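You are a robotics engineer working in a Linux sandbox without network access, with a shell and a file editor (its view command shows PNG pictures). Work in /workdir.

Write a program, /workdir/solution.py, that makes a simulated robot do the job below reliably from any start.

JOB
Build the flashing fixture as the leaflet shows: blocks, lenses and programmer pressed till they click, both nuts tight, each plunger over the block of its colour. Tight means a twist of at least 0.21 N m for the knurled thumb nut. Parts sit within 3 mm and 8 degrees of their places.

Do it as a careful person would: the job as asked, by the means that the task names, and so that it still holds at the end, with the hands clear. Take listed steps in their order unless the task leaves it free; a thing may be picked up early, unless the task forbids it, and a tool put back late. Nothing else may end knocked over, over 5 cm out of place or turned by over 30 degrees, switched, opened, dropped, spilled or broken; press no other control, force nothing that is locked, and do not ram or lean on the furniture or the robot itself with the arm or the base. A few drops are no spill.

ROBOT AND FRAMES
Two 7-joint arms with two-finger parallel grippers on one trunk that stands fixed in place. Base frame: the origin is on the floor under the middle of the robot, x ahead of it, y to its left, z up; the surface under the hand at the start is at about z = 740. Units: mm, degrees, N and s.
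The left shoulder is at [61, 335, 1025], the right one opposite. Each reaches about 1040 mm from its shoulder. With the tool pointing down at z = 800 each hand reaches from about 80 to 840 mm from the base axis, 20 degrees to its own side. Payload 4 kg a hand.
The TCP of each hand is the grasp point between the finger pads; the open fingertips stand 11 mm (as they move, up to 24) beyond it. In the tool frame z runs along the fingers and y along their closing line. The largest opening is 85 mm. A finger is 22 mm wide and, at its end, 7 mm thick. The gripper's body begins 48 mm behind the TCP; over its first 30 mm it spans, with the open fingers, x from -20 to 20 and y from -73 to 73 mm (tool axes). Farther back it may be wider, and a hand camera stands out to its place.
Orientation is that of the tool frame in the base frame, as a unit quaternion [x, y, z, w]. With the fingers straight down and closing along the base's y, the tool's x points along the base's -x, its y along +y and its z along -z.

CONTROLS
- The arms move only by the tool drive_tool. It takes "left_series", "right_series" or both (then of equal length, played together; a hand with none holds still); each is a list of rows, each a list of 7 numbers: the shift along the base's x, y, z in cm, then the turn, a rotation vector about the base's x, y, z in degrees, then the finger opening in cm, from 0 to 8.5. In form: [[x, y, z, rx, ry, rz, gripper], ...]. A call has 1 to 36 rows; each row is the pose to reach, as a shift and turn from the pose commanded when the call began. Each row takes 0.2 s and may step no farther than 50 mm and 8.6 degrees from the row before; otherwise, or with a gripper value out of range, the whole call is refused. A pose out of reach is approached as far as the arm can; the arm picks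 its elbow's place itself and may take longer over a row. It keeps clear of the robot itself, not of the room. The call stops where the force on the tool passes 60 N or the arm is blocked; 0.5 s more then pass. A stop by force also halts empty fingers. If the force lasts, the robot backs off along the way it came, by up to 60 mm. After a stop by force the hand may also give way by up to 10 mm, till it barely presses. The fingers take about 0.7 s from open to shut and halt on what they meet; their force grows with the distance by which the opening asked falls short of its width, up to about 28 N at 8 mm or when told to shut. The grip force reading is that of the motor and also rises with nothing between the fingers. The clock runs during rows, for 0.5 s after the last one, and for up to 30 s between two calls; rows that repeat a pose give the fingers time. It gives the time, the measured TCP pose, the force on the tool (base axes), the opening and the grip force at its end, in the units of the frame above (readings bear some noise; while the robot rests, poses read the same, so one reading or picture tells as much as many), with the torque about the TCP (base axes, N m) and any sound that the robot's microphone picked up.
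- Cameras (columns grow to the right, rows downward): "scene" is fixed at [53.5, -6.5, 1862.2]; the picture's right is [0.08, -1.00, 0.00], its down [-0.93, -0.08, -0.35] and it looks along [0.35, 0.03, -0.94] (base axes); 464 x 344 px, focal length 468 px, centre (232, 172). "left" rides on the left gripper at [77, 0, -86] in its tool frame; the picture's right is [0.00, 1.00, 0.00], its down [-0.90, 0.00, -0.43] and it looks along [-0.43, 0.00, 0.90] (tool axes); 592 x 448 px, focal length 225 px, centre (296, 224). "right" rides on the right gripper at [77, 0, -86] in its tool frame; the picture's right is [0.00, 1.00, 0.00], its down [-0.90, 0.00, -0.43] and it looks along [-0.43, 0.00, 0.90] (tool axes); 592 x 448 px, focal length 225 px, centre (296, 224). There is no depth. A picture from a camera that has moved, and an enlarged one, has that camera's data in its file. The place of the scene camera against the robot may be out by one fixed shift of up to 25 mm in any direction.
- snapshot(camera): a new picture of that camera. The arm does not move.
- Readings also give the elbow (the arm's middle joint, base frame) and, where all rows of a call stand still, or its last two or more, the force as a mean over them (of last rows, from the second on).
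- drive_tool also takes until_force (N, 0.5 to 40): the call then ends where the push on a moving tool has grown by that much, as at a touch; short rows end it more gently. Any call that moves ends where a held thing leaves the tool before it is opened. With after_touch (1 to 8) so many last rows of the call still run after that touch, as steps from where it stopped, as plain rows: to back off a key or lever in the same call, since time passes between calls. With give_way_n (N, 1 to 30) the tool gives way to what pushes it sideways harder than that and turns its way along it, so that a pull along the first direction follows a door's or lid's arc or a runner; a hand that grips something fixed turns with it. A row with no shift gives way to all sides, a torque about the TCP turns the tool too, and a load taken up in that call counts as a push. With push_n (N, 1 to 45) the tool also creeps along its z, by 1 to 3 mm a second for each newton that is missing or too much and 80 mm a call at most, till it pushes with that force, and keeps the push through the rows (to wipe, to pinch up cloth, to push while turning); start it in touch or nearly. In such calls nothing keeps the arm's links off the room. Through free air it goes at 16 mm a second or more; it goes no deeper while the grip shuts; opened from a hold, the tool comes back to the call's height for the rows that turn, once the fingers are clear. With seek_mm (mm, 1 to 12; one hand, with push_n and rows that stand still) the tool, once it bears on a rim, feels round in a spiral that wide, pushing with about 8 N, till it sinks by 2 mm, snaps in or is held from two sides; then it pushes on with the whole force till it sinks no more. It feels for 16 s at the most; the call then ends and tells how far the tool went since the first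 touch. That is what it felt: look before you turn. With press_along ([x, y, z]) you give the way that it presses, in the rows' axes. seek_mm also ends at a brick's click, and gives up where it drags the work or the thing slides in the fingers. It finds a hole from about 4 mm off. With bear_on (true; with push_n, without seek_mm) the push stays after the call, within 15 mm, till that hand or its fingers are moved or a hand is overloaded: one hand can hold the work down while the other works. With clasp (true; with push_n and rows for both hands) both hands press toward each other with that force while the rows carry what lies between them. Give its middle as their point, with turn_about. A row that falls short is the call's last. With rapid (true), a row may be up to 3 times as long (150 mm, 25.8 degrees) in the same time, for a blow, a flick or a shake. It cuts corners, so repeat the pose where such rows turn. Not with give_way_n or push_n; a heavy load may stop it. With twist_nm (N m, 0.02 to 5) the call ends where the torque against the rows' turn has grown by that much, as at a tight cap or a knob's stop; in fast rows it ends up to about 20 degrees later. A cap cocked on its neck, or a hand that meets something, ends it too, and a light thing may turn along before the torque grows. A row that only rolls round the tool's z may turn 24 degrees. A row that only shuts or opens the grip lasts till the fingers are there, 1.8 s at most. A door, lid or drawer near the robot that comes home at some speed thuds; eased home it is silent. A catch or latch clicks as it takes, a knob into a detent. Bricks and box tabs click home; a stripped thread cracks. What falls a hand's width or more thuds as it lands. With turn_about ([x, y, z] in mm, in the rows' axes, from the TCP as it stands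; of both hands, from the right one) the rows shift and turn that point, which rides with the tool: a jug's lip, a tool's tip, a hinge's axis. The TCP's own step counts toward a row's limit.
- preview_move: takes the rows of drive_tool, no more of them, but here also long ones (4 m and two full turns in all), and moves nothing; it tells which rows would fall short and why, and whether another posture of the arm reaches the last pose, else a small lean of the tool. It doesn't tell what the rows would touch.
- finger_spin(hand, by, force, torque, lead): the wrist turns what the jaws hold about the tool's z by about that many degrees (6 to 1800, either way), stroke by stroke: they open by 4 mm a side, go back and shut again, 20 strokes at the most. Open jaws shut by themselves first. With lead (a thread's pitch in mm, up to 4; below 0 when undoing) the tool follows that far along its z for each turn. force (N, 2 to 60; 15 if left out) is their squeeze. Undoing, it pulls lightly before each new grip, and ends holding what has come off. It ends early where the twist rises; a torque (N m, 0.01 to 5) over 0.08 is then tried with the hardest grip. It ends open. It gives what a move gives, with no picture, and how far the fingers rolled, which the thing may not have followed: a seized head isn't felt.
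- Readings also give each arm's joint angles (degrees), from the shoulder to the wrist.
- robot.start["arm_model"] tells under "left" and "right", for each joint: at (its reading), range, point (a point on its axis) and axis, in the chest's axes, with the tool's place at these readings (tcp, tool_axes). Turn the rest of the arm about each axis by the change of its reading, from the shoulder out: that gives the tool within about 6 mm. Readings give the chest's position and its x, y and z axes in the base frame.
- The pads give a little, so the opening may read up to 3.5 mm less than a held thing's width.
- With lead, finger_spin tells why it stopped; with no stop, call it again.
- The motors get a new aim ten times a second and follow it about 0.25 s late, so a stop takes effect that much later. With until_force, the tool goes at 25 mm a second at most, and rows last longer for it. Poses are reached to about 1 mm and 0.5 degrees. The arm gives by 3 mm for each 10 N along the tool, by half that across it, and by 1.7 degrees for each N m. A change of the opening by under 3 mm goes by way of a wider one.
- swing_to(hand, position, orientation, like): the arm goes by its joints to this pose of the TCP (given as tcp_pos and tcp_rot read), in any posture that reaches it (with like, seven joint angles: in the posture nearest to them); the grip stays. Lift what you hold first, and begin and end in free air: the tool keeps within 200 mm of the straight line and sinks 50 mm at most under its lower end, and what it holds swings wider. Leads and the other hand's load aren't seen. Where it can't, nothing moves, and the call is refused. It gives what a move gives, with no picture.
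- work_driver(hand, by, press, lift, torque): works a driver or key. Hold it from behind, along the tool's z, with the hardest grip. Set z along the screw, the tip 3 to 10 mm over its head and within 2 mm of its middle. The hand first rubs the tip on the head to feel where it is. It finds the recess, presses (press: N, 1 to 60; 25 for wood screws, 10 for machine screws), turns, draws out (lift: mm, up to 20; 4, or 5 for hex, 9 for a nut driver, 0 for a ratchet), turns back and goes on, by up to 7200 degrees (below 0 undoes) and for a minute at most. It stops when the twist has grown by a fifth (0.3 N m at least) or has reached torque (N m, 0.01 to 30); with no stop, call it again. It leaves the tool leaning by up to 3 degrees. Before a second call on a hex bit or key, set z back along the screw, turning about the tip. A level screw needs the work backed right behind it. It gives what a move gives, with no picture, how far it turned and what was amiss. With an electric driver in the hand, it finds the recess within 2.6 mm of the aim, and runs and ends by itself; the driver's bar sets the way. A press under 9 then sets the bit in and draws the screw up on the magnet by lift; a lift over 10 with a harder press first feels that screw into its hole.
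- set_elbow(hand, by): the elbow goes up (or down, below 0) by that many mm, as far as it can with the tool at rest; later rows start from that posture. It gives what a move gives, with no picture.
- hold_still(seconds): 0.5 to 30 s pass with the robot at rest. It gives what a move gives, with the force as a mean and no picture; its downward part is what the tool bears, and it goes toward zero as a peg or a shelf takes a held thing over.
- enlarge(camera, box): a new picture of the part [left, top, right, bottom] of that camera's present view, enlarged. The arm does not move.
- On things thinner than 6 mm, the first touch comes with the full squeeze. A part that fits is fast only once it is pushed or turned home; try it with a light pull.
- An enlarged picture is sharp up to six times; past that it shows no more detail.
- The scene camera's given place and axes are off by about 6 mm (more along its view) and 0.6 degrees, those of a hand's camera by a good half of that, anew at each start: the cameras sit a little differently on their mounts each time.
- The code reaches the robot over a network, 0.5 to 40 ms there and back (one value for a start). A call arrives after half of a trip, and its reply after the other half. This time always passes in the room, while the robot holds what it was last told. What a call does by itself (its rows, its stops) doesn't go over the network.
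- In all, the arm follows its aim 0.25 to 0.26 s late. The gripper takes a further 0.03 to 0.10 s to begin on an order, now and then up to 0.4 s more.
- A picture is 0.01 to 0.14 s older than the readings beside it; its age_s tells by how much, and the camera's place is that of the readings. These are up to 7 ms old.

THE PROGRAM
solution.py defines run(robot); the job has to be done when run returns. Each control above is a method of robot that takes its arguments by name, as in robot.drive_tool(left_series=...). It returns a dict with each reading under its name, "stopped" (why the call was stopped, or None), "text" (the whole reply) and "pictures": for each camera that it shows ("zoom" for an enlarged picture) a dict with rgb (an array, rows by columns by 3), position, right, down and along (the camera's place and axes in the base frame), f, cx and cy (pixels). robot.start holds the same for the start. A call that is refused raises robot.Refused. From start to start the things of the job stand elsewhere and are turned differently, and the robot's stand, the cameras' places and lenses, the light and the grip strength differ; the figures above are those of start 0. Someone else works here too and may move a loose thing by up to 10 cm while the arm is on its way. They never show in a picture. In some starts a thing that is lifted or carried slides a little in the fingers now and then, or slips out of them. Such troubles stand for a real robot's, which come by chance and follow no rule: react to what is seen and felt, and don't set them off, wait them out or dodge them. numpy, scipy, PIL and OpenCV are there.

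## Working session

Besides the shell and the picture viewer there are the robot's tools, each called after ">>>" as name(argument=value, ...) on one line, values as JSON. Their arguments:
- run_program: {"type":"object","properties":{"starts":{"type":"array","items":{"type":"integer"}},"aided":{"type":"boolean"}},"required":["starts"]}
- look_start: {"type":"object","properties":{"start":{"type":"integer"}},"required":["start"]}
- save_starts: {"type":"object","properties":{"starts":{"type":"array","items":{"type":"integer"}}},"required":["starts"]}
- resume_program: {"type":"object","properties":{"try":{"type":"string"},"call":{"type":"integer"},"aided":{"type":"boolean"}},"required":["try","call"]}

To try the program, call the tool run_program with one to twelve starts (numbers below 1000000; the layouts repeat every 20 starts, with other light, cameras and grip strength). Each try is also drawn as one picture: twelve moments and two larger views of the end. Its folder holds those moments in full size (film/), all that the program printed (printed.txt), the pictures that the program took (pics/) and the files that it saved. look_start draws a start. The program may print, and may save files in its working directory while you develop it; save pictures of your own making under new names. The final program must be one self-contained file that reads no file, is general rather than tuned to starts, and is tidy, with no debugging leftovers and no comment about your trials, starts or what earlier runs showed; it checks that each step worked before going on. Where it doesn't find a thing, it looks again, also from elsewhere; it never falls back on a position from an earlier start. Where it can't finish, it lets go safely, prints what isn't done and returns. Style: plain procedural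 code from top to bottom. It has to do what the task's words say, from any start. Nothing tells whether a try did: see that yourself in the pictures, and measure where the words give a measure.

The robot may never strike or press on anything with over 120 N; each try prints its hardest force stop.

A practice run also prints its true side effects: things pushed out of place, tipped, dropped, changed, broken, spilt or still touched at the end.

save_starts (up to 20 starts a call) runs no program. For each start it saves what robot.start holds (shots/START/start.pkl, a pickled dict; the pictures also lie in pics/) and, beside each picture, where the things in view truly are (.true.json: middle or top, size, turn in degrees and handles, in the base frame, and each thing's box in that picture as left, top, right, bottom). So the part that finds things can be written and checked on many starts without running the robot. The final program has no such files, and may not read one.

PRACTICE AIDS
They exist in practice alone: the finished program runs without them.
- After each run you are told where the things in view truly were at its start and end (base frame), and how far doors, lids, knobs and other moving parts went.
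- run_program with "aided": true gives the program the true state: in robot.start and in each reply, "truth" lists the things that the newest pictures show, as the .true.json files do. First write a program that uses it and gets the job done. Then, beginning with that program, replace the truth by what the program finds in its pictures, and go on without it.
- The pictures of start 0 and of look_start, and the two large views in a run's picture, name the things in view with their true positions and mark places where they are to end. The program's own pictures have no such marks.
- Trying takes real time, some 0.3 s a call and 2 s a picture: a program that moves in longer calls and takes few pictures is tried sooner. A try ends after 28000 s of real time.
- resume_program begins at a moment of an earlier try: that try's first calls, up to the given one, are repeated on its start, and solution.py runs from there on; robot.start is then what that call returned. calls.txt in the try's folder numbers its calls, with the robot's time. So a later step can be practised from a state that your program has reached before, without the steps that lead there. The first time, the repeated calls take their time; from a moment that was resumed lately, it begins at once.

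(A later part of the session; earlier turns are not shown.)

View /workdir/a.png

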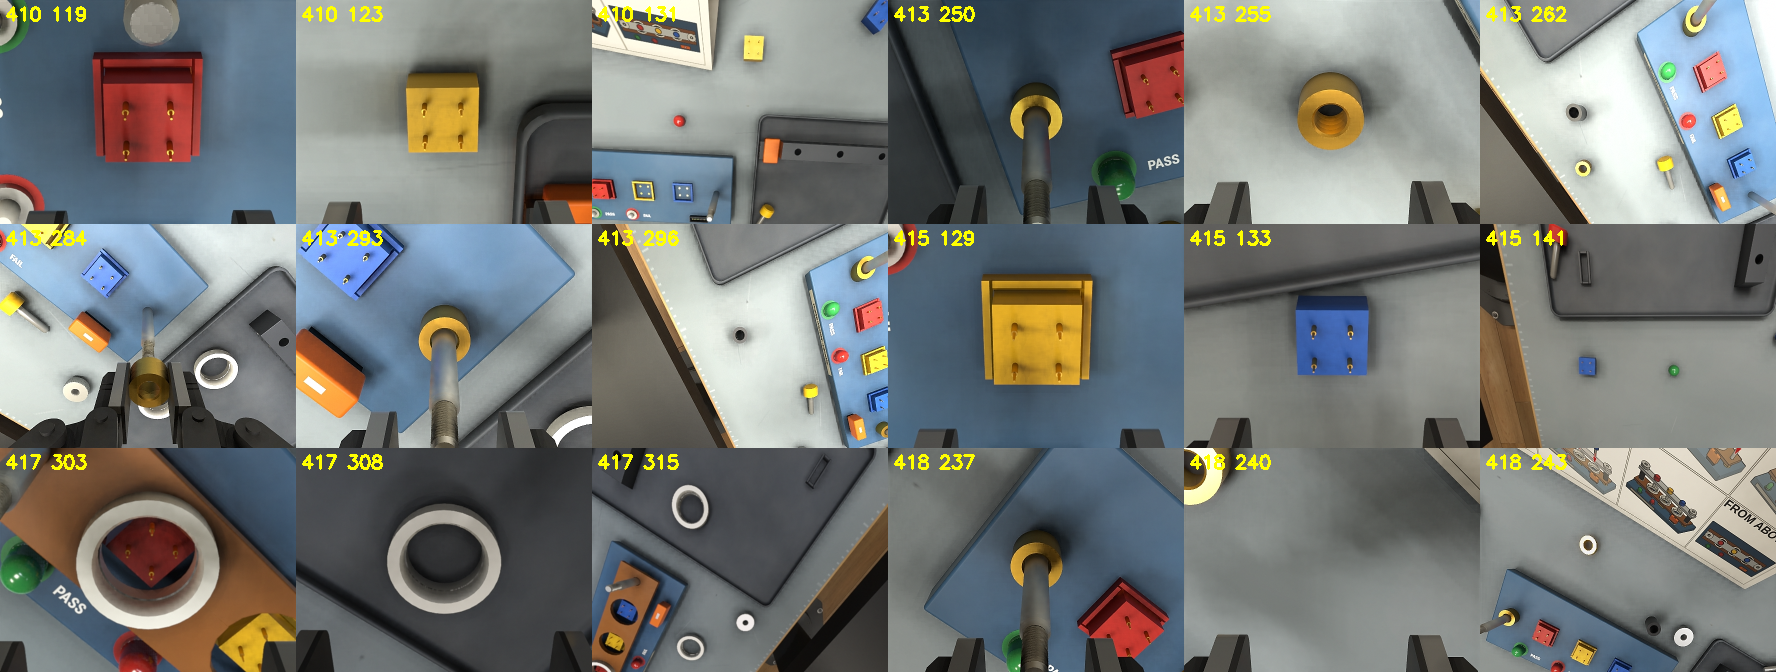

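>>> run_program(starts=[520,521,522,523,524,525,526,527,528,529], aided=false)

```text
start 520: the program ran to its end; ended at 1531 s after 794 calls; force stops 0; side effects: none; picture: runs/027_start520/film.png
truly, at the start (base frame, mm): blue fixture base middle [440.0, 30.0, 798.0], turned -90.0 degrees; brown nest plate middle [405.0, 387.0, 760.0], turned 0.0 degrees; silver bridge bar middle [405.0, 317.0, 761.0], turned 0.0 degrees; short brass bush middle [380.0, 495.0, 748.0], turned 174.0 degrees; long black sleeve middle [227.0, 119.0, 760.0], turned 140.0 degrees; short brass bush middle [292.0, 112.0, 748.0], turned 152.0 degrees; long black sleeve middle [289.0, 66.0, 760.0], turned 140.0 degrees; white nest ring middle [297.0, -96.0, 748.0], turned -105.0 degrees; red plunger middle [349.0, -319.0, 752.0], turned 75.0 degrees; white nest ring middle [562.0, -113.0, 748.0], turned 82.0 degrees; yellow plunger middle [537.0, -46.0, 748.0], turned 24.0 degrees; white nest ring middle [592.0, -360.0, 748.0], turned -139.0 degrees; blue plunger middle [260.0, -315.0, 756.0], turned 42.0 degrees; knurled thumb nut middle [232.0, -380.0, 747.0], turned -69.0 degrees; knurled thumb nut middle [270.0, -456.0, 747.0], turned -136.0 degrees; red probe block middle [344.0, -207.0, 756.0], turned 68.0 degrees
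truly, at the end (base frame, mm): blue fixture base middle [440.0, 30.0, 798.0], turned -90.0 degrees; brown nest plate middle [440.0, 29.0, 784.0], turned -90.0 degrees; silver bridge bar middle [439.0, 30.0, 833.0], turned -90.0 degrees; short brass bush middle [439.0, -85.0, 772.0], turned 70.0 degrees; short brass bush middle [439.0, 145.0, 772.0], turned 163.0 degrees; long black sleeve middle [439.0, -85.0, 808.0], turned 122.0 degrees; white nest ring middle [440.0, 29.0, 789.0], turned -72.0 degrees; red plunger middle [440.0, 92.0, 826.0], turned 31.0 degrees; white nest ring middle [440.0, -33.0, 789.0], turned 66.0 degrees; yellow plunger middle [439.0, 30.0, 826.0], turned 41.0 degrees; white nest ring middle [437.0, 91.0, 792.0], turned 15.0 degrees; blue plunger middle [439.0, -32.0, 826.0], turned 47.0 degrees; knurled thumb nut middle [440.0, -85.0, 845.0], turned -54.0 degrees; knurled thumb nut middle [439.0, 145.0, 845.0], turned -70.0 degrees; red probe block middle [440.0, 92.0, 777.0], turned 90.0 degrees; yellow probe block middle [440.0, 30.0, 777.0], turned -90.0 degrees
The red block was not grasped; looking for it.
The fixture is built.

start 521: the program ran to its end; ended at 1188 s after 650 calls; force stops 0; side effects: none; picture: runs/027_start521/film.png
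truly, at the start (base frame, mm): blue fixture base middle [490.0, 130.0, 798.0], turned -90.0 degrees; brown nest plate middle [448.0, 505.0, 760.0], turned 2.0 degrees; silver bridge bar middle [450.0, 435.0, 761.0], turned 2.0 degrees; short brass bush middle [400.0, 186.0, 748.0], turned -5.0 degrees; long black sleeve middle [664.0, 388.0, 760.0], turned 57.0 degrees; short brass bush middle [610.0, 105.0, 748.0], turned -140.0 degrees; long black sleeve middle [378.0, 266.0, 760.0], turned -30.0 degrees; white nest ring middle [511.0, -83.0, 752.0], turned 17.0 degrees; red plunger middle [612.0, 22.0, 748.0], turned -45.0 degrees; white nest ring middle [323.0, -233.0, 752.0], turned -57.0 degrees; yellow plunger middle [359.0, 97.0, 748.0], turned -25.0 degrees; white nest ring middle [656.0, -222.0, 748.0], turned -5.0 degrees; blue plunger middle [295.0, -73.0, 756.0], turned 102.0 degrees; knurled thumb nut middle [356.0, -7.0, 747.0], turned 17.0 degrees; knurled thumb nut middle [447.0, -349.0, 747.0], turned -173.0 degrees; red probe block middle [345.0, -60.0, 756.0], turned -91.0 degrees
truly, at the end (base frame, mm): blue fixture base middle [489.0, 130.0, 798.0], turned -90.0 degrees; brown nest plate middle [490.0, 130.0, 784.0], turned -90.0 degrees; silver bridge bar middle [489.0, 131.0, 833.0], turned -90.0 degrees; short brass bush middle [489.0, 15.0, 772.0], turned -11.0 degrees; long black sleeve middle [490.0, 246.0, 808.0], turned 40.0 degrees; short brass bush middle [490.0, 246.0, 772.0], turned -120.0 degrees; long black sleeve middle [489.0, 15.0, 808.0], turned -43.0 degrees; white nest ring middle [491.0, 192.0, 789.0], turned 11.0 degrees; red plunger middle [488.0, 192.0, 826.0], turned -9.0 degrees; white nest ring middle [490.0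, 68.0, 789.0], turned -43.0 degrees; yellow plunger middle [489.0, 130.0, 826.0], turned 134.0 degrees; white nest ring middle [490.0, 130.0, 789.0], turned 30.0 degrees; blue plunger middle [489.0, 69.0, 826.0], turned -37.0 degrees; knurled thumb nut middle [490.0, 245.0, 845.0], turned 28.0 degrees; knurled thumb nut middle [489.0, 15.0, 845.0], turned -143.0 degrees; red probe block middle [490.0, 192.0, 777.0], turned 180.0 degrees
The ring was not grasped; looking for it.
The fixture is built.

start 522: the program ran to its end; ended at 1157 s after 648 calls; force stops 0; side effects: none; picture: runs/027_start522/film.png
truly, at the start (base frame, mm): blue fixture base middle [440.0, -20.0, 798.0], turned -90.0 degrees; brown nest plate middle [409.0, 362.0, 760.0], turned -8.0 degrees; silver bridge bar middle [399.0, 293.0, 761.0], turned -8.0 degrees; short brass bush middle [321.0, 61.0, 748.0], turned 133.0 degrees; long black sleeve middle [551.0, -33.0, 760.0], turned 83.0 degrees; short brass bush middle [243.0, -33.0, 748.0], turned -9.0 degrees; long black sleeve middle [567.0, 148.0, 760.0], turned 80.0 degrees; white nest ring middle [592.0, -286.0, 748.0], turned 139.0 degrees; red plunger middle [295.0, -51.0, 748.0], turned -151.0 degrees; white nest ring middle [470.0, -331.0, 752.0], turned 117.0 degrees; yellow plunger middle [228.0, -216.0, 748.0], turned -159.0 degrees; white nest ring middle [323.0, -226.0, 752.0], turned 76.0 degrees; blue plunger middle [584.0, -212.0, 748.0], turned -9.0 degrees; knurled thumb nut middle [299.0, -522.0, 747.0], turned 24.0 degrees; knurled thumb nut middle [616.0, -398.0, 747.0], turned -121.0 degrees; red probe block middle [298.0, -290.0, 756.0], turned -17.0 degrees
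truly, at the end (base frame, mm): blue fixture base middle [440.0, -20.0, 798.0], turned -90.0 degrees; brown nest plate middle [440.0, -20.0, 784.0], turned -90.0 degrees; silver bridge bar middle [440.0, -20.0, 833.0], turned -90.0 degrees; short brass bush middle [440.0, 95.0, 772.0], turned 114.0 degrees; long black sleeve middle [440.0, 95.0, 808.0], turned 91.0 degrees; short brass bush middle [440.0, -135.0, 772.0], turned -5.0 degrees; long black sleeve middle [439.0, -135.0, 808.0], turned 57.0 degrees; white nest ring middle [440.0, -82.0, 789.0], turned 164.0 degrees; red plunger middle [440.0, 42.0, 826.0], turned 62.0 degrees; white nest ring middle [440.0, 42.0, 789.0], turned 166.0 degrees; yellow plunger middle [441.0, -19.0, 826.0], turned -173.0 degrees; white nest ring middle [440.0, -20.0, 789.0], turned 100.0 degrees; blue plunger middle [440.0, -82.0, 826.0], turned -129.0 degrees; knurled thumb nut middle [440.0, -135.0, 845.0], turned 63.0 degrees; knurled thumb nut middle [440.0, 95.0, 845.0], turned -91.0 degrees; red probe block middle [440.0, 42.0, 777.0], turned 0.0 degrees
The yellow block was not grasped; looking for it.
The fixture is built.

start 523: the program ran to its end; ended at 1224 s after 659 calls; force stops 0; side effects: none; picture: runs/027_start523/film.png
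truly, at the start (base frame, mm): blue fixture base middle [490.0, 30.0, 798.0], turned -90.0 degrees; brown nest plate middle [455.0, 387.0, 760.0], turned 0.0 degrees; silver bridge bar middle [455.0, 317.0, 761.0], turned 0.0 degrees; short brass bush middle [300.0, 125.0, 748.0], turned -8.0 degrees; long black sleeve middle [608.0, 193.0, 760.0], turned 162.0 degrees; short brass bush middle [600.0, 135.0, 748.0], turned -133.0 degrees; long black sleeve middle [466.0, 500.0, 760.0], turned -127.0 degrees; white nest ring middle [351.0, 72.0, 748.0], turned 89.0 degrees; red plunger middle [649.0, -214.0, 748.0], turned 144.0 degrees; white nest ring middle [496.0, -341.0, 752.0], turned -71.0 degrees; yellow plunger middle [607.0, 67.0, 748.0], turned 151.0 degrees; white nest ring middle [318.0, -60.0, 748.0], turned -11.0 degrees; blue plunger middle [386.0, 7.0, 748.0], turned -84.0 degrees; knurled thumb nut middle [392.0, -473.0, 747.0], turned 20.0 degrees; knurled thumb nut middle [362.0, -416.0, 747.0], turned -15.0 degrees; red probe block middle [623.0, -443.0, 752.0], turned 166.0 degrees
truly, at the end (base frame, mm): blue fixture base middle [489.0, 30.0, 798.0], turned -90.0 degrees; brown nest plate middle [489.0, 30.0, 784.0], turned -90.0 degrees; silver bridge bar middle [490.0, 30.0, 833.0], turned -90.0 degrees; short brass bush middle [489.0, -85.0, 772.0], turned -49.0 degrees; long black sleeve middle [489.0, -84.0, 808.0], turned 128.0 degrees; short brass bush middle [490.0, 145.0, 772.0], turned -113.0 degrees; long black sleeve middle [490.0, 145.0, 808.0], turned -170.0 degrees; white nest ring middle [490.0, 29.0, 789.0], turned 82.0 degrees; red plunger middle [489.0, 93.0, 826.0], turned -170.0 degrees; white nest ring middle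 [490.0, 92.0, 789.0], turned -20.0 degrees; yellow plunger middle [490.0, 31.0, 826.0], turned -35.0 degrees; white nest ring middle [489.0, -33.0, 789.0], turned 0.0 degrees; blue plunger middle [489.0, -32.0, 826.0], turned -38.0 degrees; knurled thumb nut middle [490.0, 145.0, 845.0], turned 66.0 degrees; knurled thumb nut middle [489.0, -85.0, 845.0], turned 50.0 degrees; red probe block middle [490.0, 92.0, 777.0], turned -90.0 degrees
The fixture is built.

start 524: the program ran to its end; ended at 1234 s after 687 calls; force stops 0; side effects: none; picture: runs/027_start524/film.png
truly, at the start (base frame, mm): blue fixture base middle [462.0, 206.0, 798.0], turned 35.0 degrees; brown nest plate middle [502.0, 534.0, 760.0], turned 0.0 degrees; silver bridge bar middle [501.0, 464.0, 761.0], turned 0.0 degrees; short brass bush middle [401.0, 400.0, 752.0], turned -90.0 degrees; long black sleeve middle [680.0, 253.0, 760.0], turned -35.0 degrees; short brass bush middle [420.0, 367.0, 752.0], turned 90.0 degrees; long black sleeve middle [502.0, 661.0, 760.0], turned 86.0 degrees; white nest ring middle [667.0, 83.0, 748.0], turned -8.0 degrees; red plunger middle [340.0, -189.0, 754.0], turned -76.0 degrees; white nest ring middle [457.0, -178.0, 752.0], turned 63.0 degrees; yellow plunger middle [395.0, 46.0, 748.0], turned -59.0 degrees; white nest ring middle [779.0, -71.0, 748.0], turned -81.0 degrees; blue plunger middle [588.0, -223.0, 755.0], turned 115.0 degrees; knurled thumb nut middle [538.0, -111.0, 751.0], turned 165.0 degrees; knurled thumb nut middle [405.0, -264.0, 747.0], turned 167.0 degrees; red probe block middle [391.0, -119.0, 756.0], turned -45.0 degrees
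truly, at the end (base frame, mm): blue fixture base middle [461.0, 207.0, 798.0], turned 34.0 degrees; brown nest plate middle [461.0, 207.0, 784.0], turned 34.0 degrees; silver bridge bar middle [461.0, 207.0, 833.0], turned 34.0 degrees; short brass bush middle [366.0, 142.0, 772.0], turned -102.0 degrees; long black sleeve middle [556.0, 272.0, 808.0], turned -29.0 degrees; short brass bush middle [556.0, 272.0, 772.0], turned 67.0 degrees; long black sleeve middle [367.0, 142.0, 808.0], turned 11.0 degrees; white nest ring middle [461.0, 207.0, 789.0], turned 3.0 degrees; red plunger middle [410.0, 172.0, 826.0], turned 139.0 degrees; white nest ring middle [410.0, 173.0, 789.0], turned 96.0 degrees; yellow plunger middle [461.0, 208.0, 826.0], turned -29.0 degrees; white nest ring middle [512.0, 242.0, 789.0], turned -49.0 degrees; blue plunger middle [513.0, 242.0, 826.0], turned -179.0 degrees; knurled thumb nut middle [366.0, 142.0, 845.0], turned 179.0 degrees; knurled thumb nut middle [556.0, 272.0, 845.0], turned -156.0 degrees; red probe block middle [410.0, 172.0, 777.0], turned -56.0 degrees
The bush was not grasped; looking for it.
The fixture is built.

start 525: the program ran to its end; ended at 1200 s after 680 calls; force stops 0; side effects: none; picture: runs/027_start525/film.png
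truly, at the start (base frame, mm): blue fixture base middle [490.0, 130.0, 798.0], turned -90.0 degrees; brown nest plate middle [471.0, 494.0, 760.0], turned -5.0 degrees; silver bridge bar middle [464.0, 424.0, 761.0], turned -5.0 degrees; short brass bush middle [491.0, 333.0, 752.0], turned -60.0 degrees; long black sleeve middle [273.0, 420.0, 760.0], turned -171.0 degrees; short brass bush middle [355.0, 338.0, 752.0], turned 143.0 degrees; long black sleeve middle [302.0, 190.0, 760.0], turned 39.0 degrees; white nest ring middle [611.0, 110.0, 748.0], turned 85.0 degrees; red plunger middle [517.0, -116.0, 752.0], turned -6.0 degrees; white nest ring middle [371.0, 35.0, 748.0], turned 7.0 degrees; yellow plunger middle [384.0, -90.0, 752.0], turned 66.0 degrees; white nest ring middle [653.0, -162.0, 748.0], turned -79.0 degrees; blue plunger middle [291.0, -244.0, 754.0], turned -102.0 degrees; knurled thumb nut middle [448.0, -241.0, 751.0], turned 131.0 degrees; knurled thumb nut middle [281.0, 114.0, 747.0], turned 104.0 degrees; red probe block middle [321.0, -176.0, 756.0], turned 47.0 degrees
truly, at the end (base frame, mm): blue fixture base middle [490.0, 130.0, 798.0], turned -90.0 degrees; brown nest plate middle [490.0, 130.0, 784.0], turned -90.0 degrees; silver bridge bar middle [490.0, 130.0, 833.0], turned -90.0 degrees; short brass bush middle [490.0, 245.0, 772.0], turned -143.0 degrees; long black sleeve middle [489.0, 15.0, 808.0], turned 125.0 degrees; short brass bush middle [490.0, 15.0, 772.0], turned 41.0 degrees; long black sleeve middle [490.0, 245.0, 808.0], turned 63.0 degrees; white nest ring middle [491.0, 192.0, 789.0], turned 55.0 degrees; red plunger middle [490.0, 192.0, 826.0], turned -139.0 degrees; white nest ring middle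 [489.0, 67.0, 789.0], turned 2.0 degrees; yellow plunger middle [490.0, 131.0, 826.0], turned 83.0 degrees; white nest ring middle [490.0, 129.0, 789.0], turned -60.0 degrees; blue plunger middle [490.0, 68.0, 826.0], turned -149.0 degrees; knurled thumb nut middle [489.0, 15.0, 845.0], turned 133.0 degrees; knurled thumb nut middle [490.0, 245.0, 845.0], turned 117.0 degrees; red probe block middle [490.0, 192.0, 777.0], turned -1.0 degrees
The nut has slipped out; looking for it.
The fixture is built.

start 526: the program ran to its end; ended at 1253 s after 700 calls; force stops 0; side effects: none; picture: runs/027_start526/film.png
truly, at the start (base frame, mm): blue fixture base middle [540.0, 180.0, 798.0], turned -90.0 degrees; brown nest plate middle [504.0, 544.0, 760.0], turned -2.0 degrees; silver bridge bar middle [502.0, 474.0, 761.0], turned -2.0 degrees; short brass bush middle [372.0, 424.0, 752.0], turned 45.0 degrees; long black sleeve middle [392.0, 260.0, 760.0], turned -55.0 degrees; short brass bush middle [668.0, 319.0, 748.0], turned -49.0 degrees; long black sleeve middle [697.0, 396.0, 760.0], turned 1.0 degrees; white nest ring middle [675.0, 46.0, 748.0], turned 171.0 degrees; red plunger middle [480.0, -4.0, 756.0], turned 50.0 degrees; white nest ring middle [532.0, -95.0, 752.0], turned 61.0 degrees; yellow plunger middle [418.0, -196.0, 752.0], turned 116.0 degrees; white nest ring middle [465.0, -256.0, 750.0], turned -105.0 degrees; blue plunger middle [557.0, -292.0, 748.0], turned 98.0 degrees; knurled thumb nut middle [723.0, -264.0, 747.0], turned 164.0 degrees; knurled thumb nut middle [776.0, -136.0, 747.0], turned -23.0 degrees; red probe block middle [426.0, 84.0, 752.0], turned 6.0 degrees
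truly, at the end (base frame, mm): blue fixture base middle [539.0, 181.0, 798.0], turned -90.0 degrees; brown nest plate middle [540.0, 182.0, 784.0], turned -90.0 degrees; silver bridge bar middle [539.0, 180.0, 833.0], turned -89.0 degrees; short brass bush middle [541.0, 66.0, 772.0], turned 7.0 degrees; long black sleeve middle [538.0, 296.0, 808.0], turned -44.0 degrees; short brass bush middle [538.0, 296.0, 772.0], turned -54.0 degrees; long black sleeve middle [540.0, 66.0, 808.0], turned -43.0 degrees; white nest ring middle [540.0, 182.0, 789.0], turned 160.0 degrees; red plunger middle [539.0, 243.0, 826.0], turned -148.0 degrees; white nest ring middle [540.0, 244.0, 789.0], turned 58.0 degrees; yellow plunger middle [539.0, 181.0, 826.0], turned -173.0 degrees; white nest ring middle [540.0, 120.0, 789.0], turned -143.0 degrees; blue plunger middle [539.0, 119.0, 826.0], turned 60.0 degrees; knurled thumb nut middle [538.0, 296.0, 845.0], turned -131.0 degrees; knurled thumb nut middle [540.0, 66.0, 845.0], turned -22.0 degrees; red probe block middle [539.0, 243.0, 777.0], turned -89.0 degrees
The green lens was not grasped; looking for it.
The fixture is built.

start 527: the program ran to its end; ended at 1241 s after 674 calls; force stops 0; side effects: none; picture: runs/027_start527/film.png
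truly, at the start (base frame, mm): blue fixture base middle [640.0, 80.0, 798.0], turned -90.0 degrees; brown nest plate middle [605.0, 437.0, 760.0], turned 0.0 degrees; silver bridge bar middle [605.0, 367.0, 761.0], turned 0.0 degrees; short brass bush middle [497.0, 92.0, 748.0], turned -91.0 degrees; long black sleeve middle [421.0, 343.0, 760.0], turned -124.0 degrees; short brass bush middle [746.0, 219.0, 748.0], turned 54.0 degrees; long black sleeve middle [742.0, 312.0, 764.0], turned -164.0 degrees; white nest ring middle [663.0, -237.0, 752.0], turned 99.0 degrees; red plunger middle [442.0, -312.0, 757.0], turned 84.0 degrees; white nest ring middle [888.0, -292.0, 748.0], turned -25.0 degrees; yellow plunger middle [581.0, -101.0, 758.0], turned -175.0 degrees; white nest ring middle [547.0, -278.0, 752.0], turned 68.0 degrees; blue plunger middle [538.0, 26.0, 748.0], turned 127.0 degrees; knurled thumb nut middle [480.0, -138.0, 751.0], turned 95.0 degrees; knurled thumb nut middle [434.0, -214.0, 747.0], turned 116.0 degrees; red probe block middle [824.0, -244.0, 752.0], turned 163.0 degrees
truly, at the end (base frame, mm): blue fixture base middle [640.0, 80.0, 798.0], turned -90.0 degrees; brown nest plate middle [639.0, 80.0, 784.0], turned -90.0 degrees; silver bridge bar middle [641.0, 80.0, 833.0], turned -90.0 degrees; short brass bush middle [640.0, 195.0, 772.0], turned -80.0 degrees; long black sleeve middle [640.0, 195.0, 808.0], turned -153.0 degrees; short brass bush middle [640.0, -35.0, 772.0], turned 28.0 degrees; long black sleeve middle [640.0, -35.0, 808.0], turned 170.0 degrees; white nest ring middle [639.0, 142.0, 789.0], turned 135.0 degrees; red plunger middle [641.0, 142.0, 826.0], turned 79.0 degrees; white nest ring middle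 [639.0, 17.0, 789.0], turned 55.0 degrees; yellow plunger middle [641.0, 81.0, 826.0], turned 80.0 degrees; white nest ring middle [640.0, 80.0, 789.0], turned 132.0 degrees; blue plunger middle [640.0, 18.0, 826.0], turned 58.0 degrees; knurled thumb nut middle [640.0, 195.0, 845.0], turned 70.0 degrees; knurled thumb nut middle [640.0, -35.0, 845.0], turned 119.0 degrees; red probe block middle [640.0, 142.0, 777.0], turned -90.0 degrees
The fixture is built.

start 528: the program ran to its end; ended at 1089 s after 496 calls; force stops 0; side effects: none; picture: runs/027_start528/film.png
truly, at the start (base frame, mm): blue fixture base middle [490.0, 130.0, 798.0], turned -90.0 degrees; brown nest plate middle [457.0, 477.0, 760.0], turned 0.0 degrees; silver bridge bar middle [457.0, 407.0, 761.0], turned 0.0 degrees; short brass bush middle [343.0, 173.0, 748.0], turned 24.0 degrees; long black sleeve middle [606.0, 140.0, 760.0], turned 133.0 degrees; short brass bush middle [271.0, 414.0, 748.0], turned -95.0 degrees; long black sleeve middle [624.0, 355.0, 760.0], turned 104.0 degrees; white nest ring middle [289.0, 60.0, 748.0], turned 164.0 degrees; red plunger middle [471.0, -246.0, 752.0], turned -1.0 degrees; white nest ring middle [495.0, -354.0, 748.0], turned 149.0 degrees; yellow plunger middle [267.0, -192.0, 749.0], turned 39.0 degrees; white nest ring middle [383.0, 53.0, 748.0], turned -11.0 degrees; blue plunger middle [440.0, -68.0, 752.0], turned 90.0 degrees; knurled thumb nut middle [411.0, -227.0, 751.0], turned 82.0 degrees; knurled thumb nut middle [646.0, -219.0, 747.0], turned 77.0 degrees; red probe block middle [382.0, -154.0, 756.0], turned 21.0 degrees
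truly, at the end (base frame, mm): blue fixture base middle [490.0, 130.0, 798.0], turned -90.0 degrees; brown nest plate middle [490.0, 131.0, 784.0], turned -90.0 degrees; silver bridge bar middle [457.0, 407.0, 761.0], turned 0.0 degrees; short brass bush middle [490.0, 246.0, 772.0], turned 30.0 degrees; long black sleeve middle [490.0, 246.0, 808.0], turned 151.0 degrees; long black sleeve middle [490.0, 15.0, 808.0], turned 65.0 degrees; white nest ring middle [489.0, 131.0, 789.0], turned 173.0 degrees; red plunger middle [472.0, -246.0, 752.0], turned -1.0 degrees; white nest ring middle [490.0, 69.0, 789.0], turned -179.0 degrees; yellow plunger middle [267.0, -192.0, 749.0], turned 39.0 degrees; white nest ring middle [490.0, 193.0, 789.0], turned -11.0 degrees; blue plunger middle [440.0, -68.0, 752.0], turned 90.0 degrees; knurled thumb nut middle [411.0, -227.0, 751.0], turned 82.0 degrees; knurled thumb nut middle [646.0, -219.0, 747.0], turned 77.0 degrees; red probe block middle [490.0, 192.0, 777.0], turned 0.0 degrees; yellow probe block middle [490.0, 130.0, 777.0], turned -90.0 degrees
The bush has slipped out; looking for it.
The plate has slipped out; looking for it.
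Not done: bar, nut, nut, red plunger, yellow plunger, blue plunger

start 529: the program ran to its end; ended at 1289 s after 712 calls; force stops 0; side effects: none; picture: runs/027_start529/film.png
truly, at the start (base frame, mm): blue fixture base middle [490.0, 180.0, 798.0], turned -90.0 degrees; brown nest plate middle [489.0, 549.0, 760.0], turned -2.0 degrees; silver bridge bar middle [486.0, 479.0, 761.0], turned -2.0 degrees; short brass bush middle [297.0, 189.0, 748.0], turned -78.0 degrees; long black sleeve middle [399.0, 413.0, 764.0], turned 9.0 degrees; short brass bush middle [618.0, 272.0, 748.0], turned 46.0 degrees; long black sleeve middle [614.0, 172.0, 760.0], turned -23.0 degrees; white nest ring middle [631.0, -134.0, 750.0], turned -156.0 degrees; red plunger middle [341.0, 114.0, 748.0], turned -158.0 degrees; white nest ring middle [386.0, -140.0, 752.0], turned 166.0 degrees; yellow plunger middle [447.0, -204.0, 752.0], turned -101.0 degrees; white nest ring middle [733.0, -178.0, 748.0], turned -33.0 degrees; blue plunger middle [484.0, -300.0, 748.0], turned 89.0 degrees; knurled thumb nut middle [490.0, -193.0, 751.0], turned -66.0 degrees; knurled thumb nut middle [284.0, -110.0, 747.0], turned -163.0 degrees; red probe block middle [646.0, -47.0, 752.0], turned 94.0 degrees
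truly, at the end (base frame, mm): blue fixture base middle [489.0, 181.0, 798.0], turned -90.0 degrees; brown nest plate middle [490.0, 181.0, 784.0], turned -90.0 degrees; silver bridge bar middle [490.0, 181.0, 833.0], turned -90.0 degrees; short brass bush middle [490.0, 66.0, 772.0], turned -92.0 degrees; long black sleeve middle [490.0, 66.0, 808.0], turned -35.0 degrees; short brass bush middle [489.0, 296.0, 772.0], turned 35.0 degrees; long black sleeve middle [489.0, 297.0, 808.0], turned -16.0 degrees; white nest ring middle [491.0, 181.0, 789.0], turned -106.0 degrees; red plunger middle [490.0, 243.0, 826.0], turned -163.0 degrees; white nest ring middle [490.0, 243.0, 789.0], turned 171.0 degrees; yellow plunger middle [490.0, 180.0, 826.0], turned -12.0 degrees; white nest ring middle [491.0, 119.0, 789.0], turned 9.0 degrees; blue plunger middle [490.0, 118.0, 826.0], turned -158.0 degrees; knurled thumb nut middle [490.0, 66.0, 845.0], turned -74.0 degrees; knurled thumb nut middle [489.0, 296.0, 845.0], turned 162.0 degrees; red probe block middle [489.0, 243.0, 777.0], turned 0.0 degrees
The bush was not grasped; looking for it.
The fixture is built.
```

```bash
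cd /workdir; ls runs | tail -15; cat runs/027_start528/printed.txt; cat runs/027_start520/printed.txt; wc -l src/*.py
```

```text
026_start415
026_start416
026_start417
026_start418
026_start419
027_start520
027_start521
027_start522
027_start523
027_start524
027_start525
027_start526
027_start527
027_start528
027_start529
The bush has slipped out; looking for it.
The plate has slipped out; looking for it.
Not done: bar, nut, nut, red plunger, yellow plunger, blue plunger
The red block was not grasped; looking for it.
The fixture is built.
   142 src/a_geometry.py
   172 src/b_shapes.py
   152 src/c_vision.py
   389 src/c_zfinding.py
   378 src/d_arm.py
   199 src/e_planning.py
   167 src/e_search.py
   572 src/f_work.py
  2171 total
```

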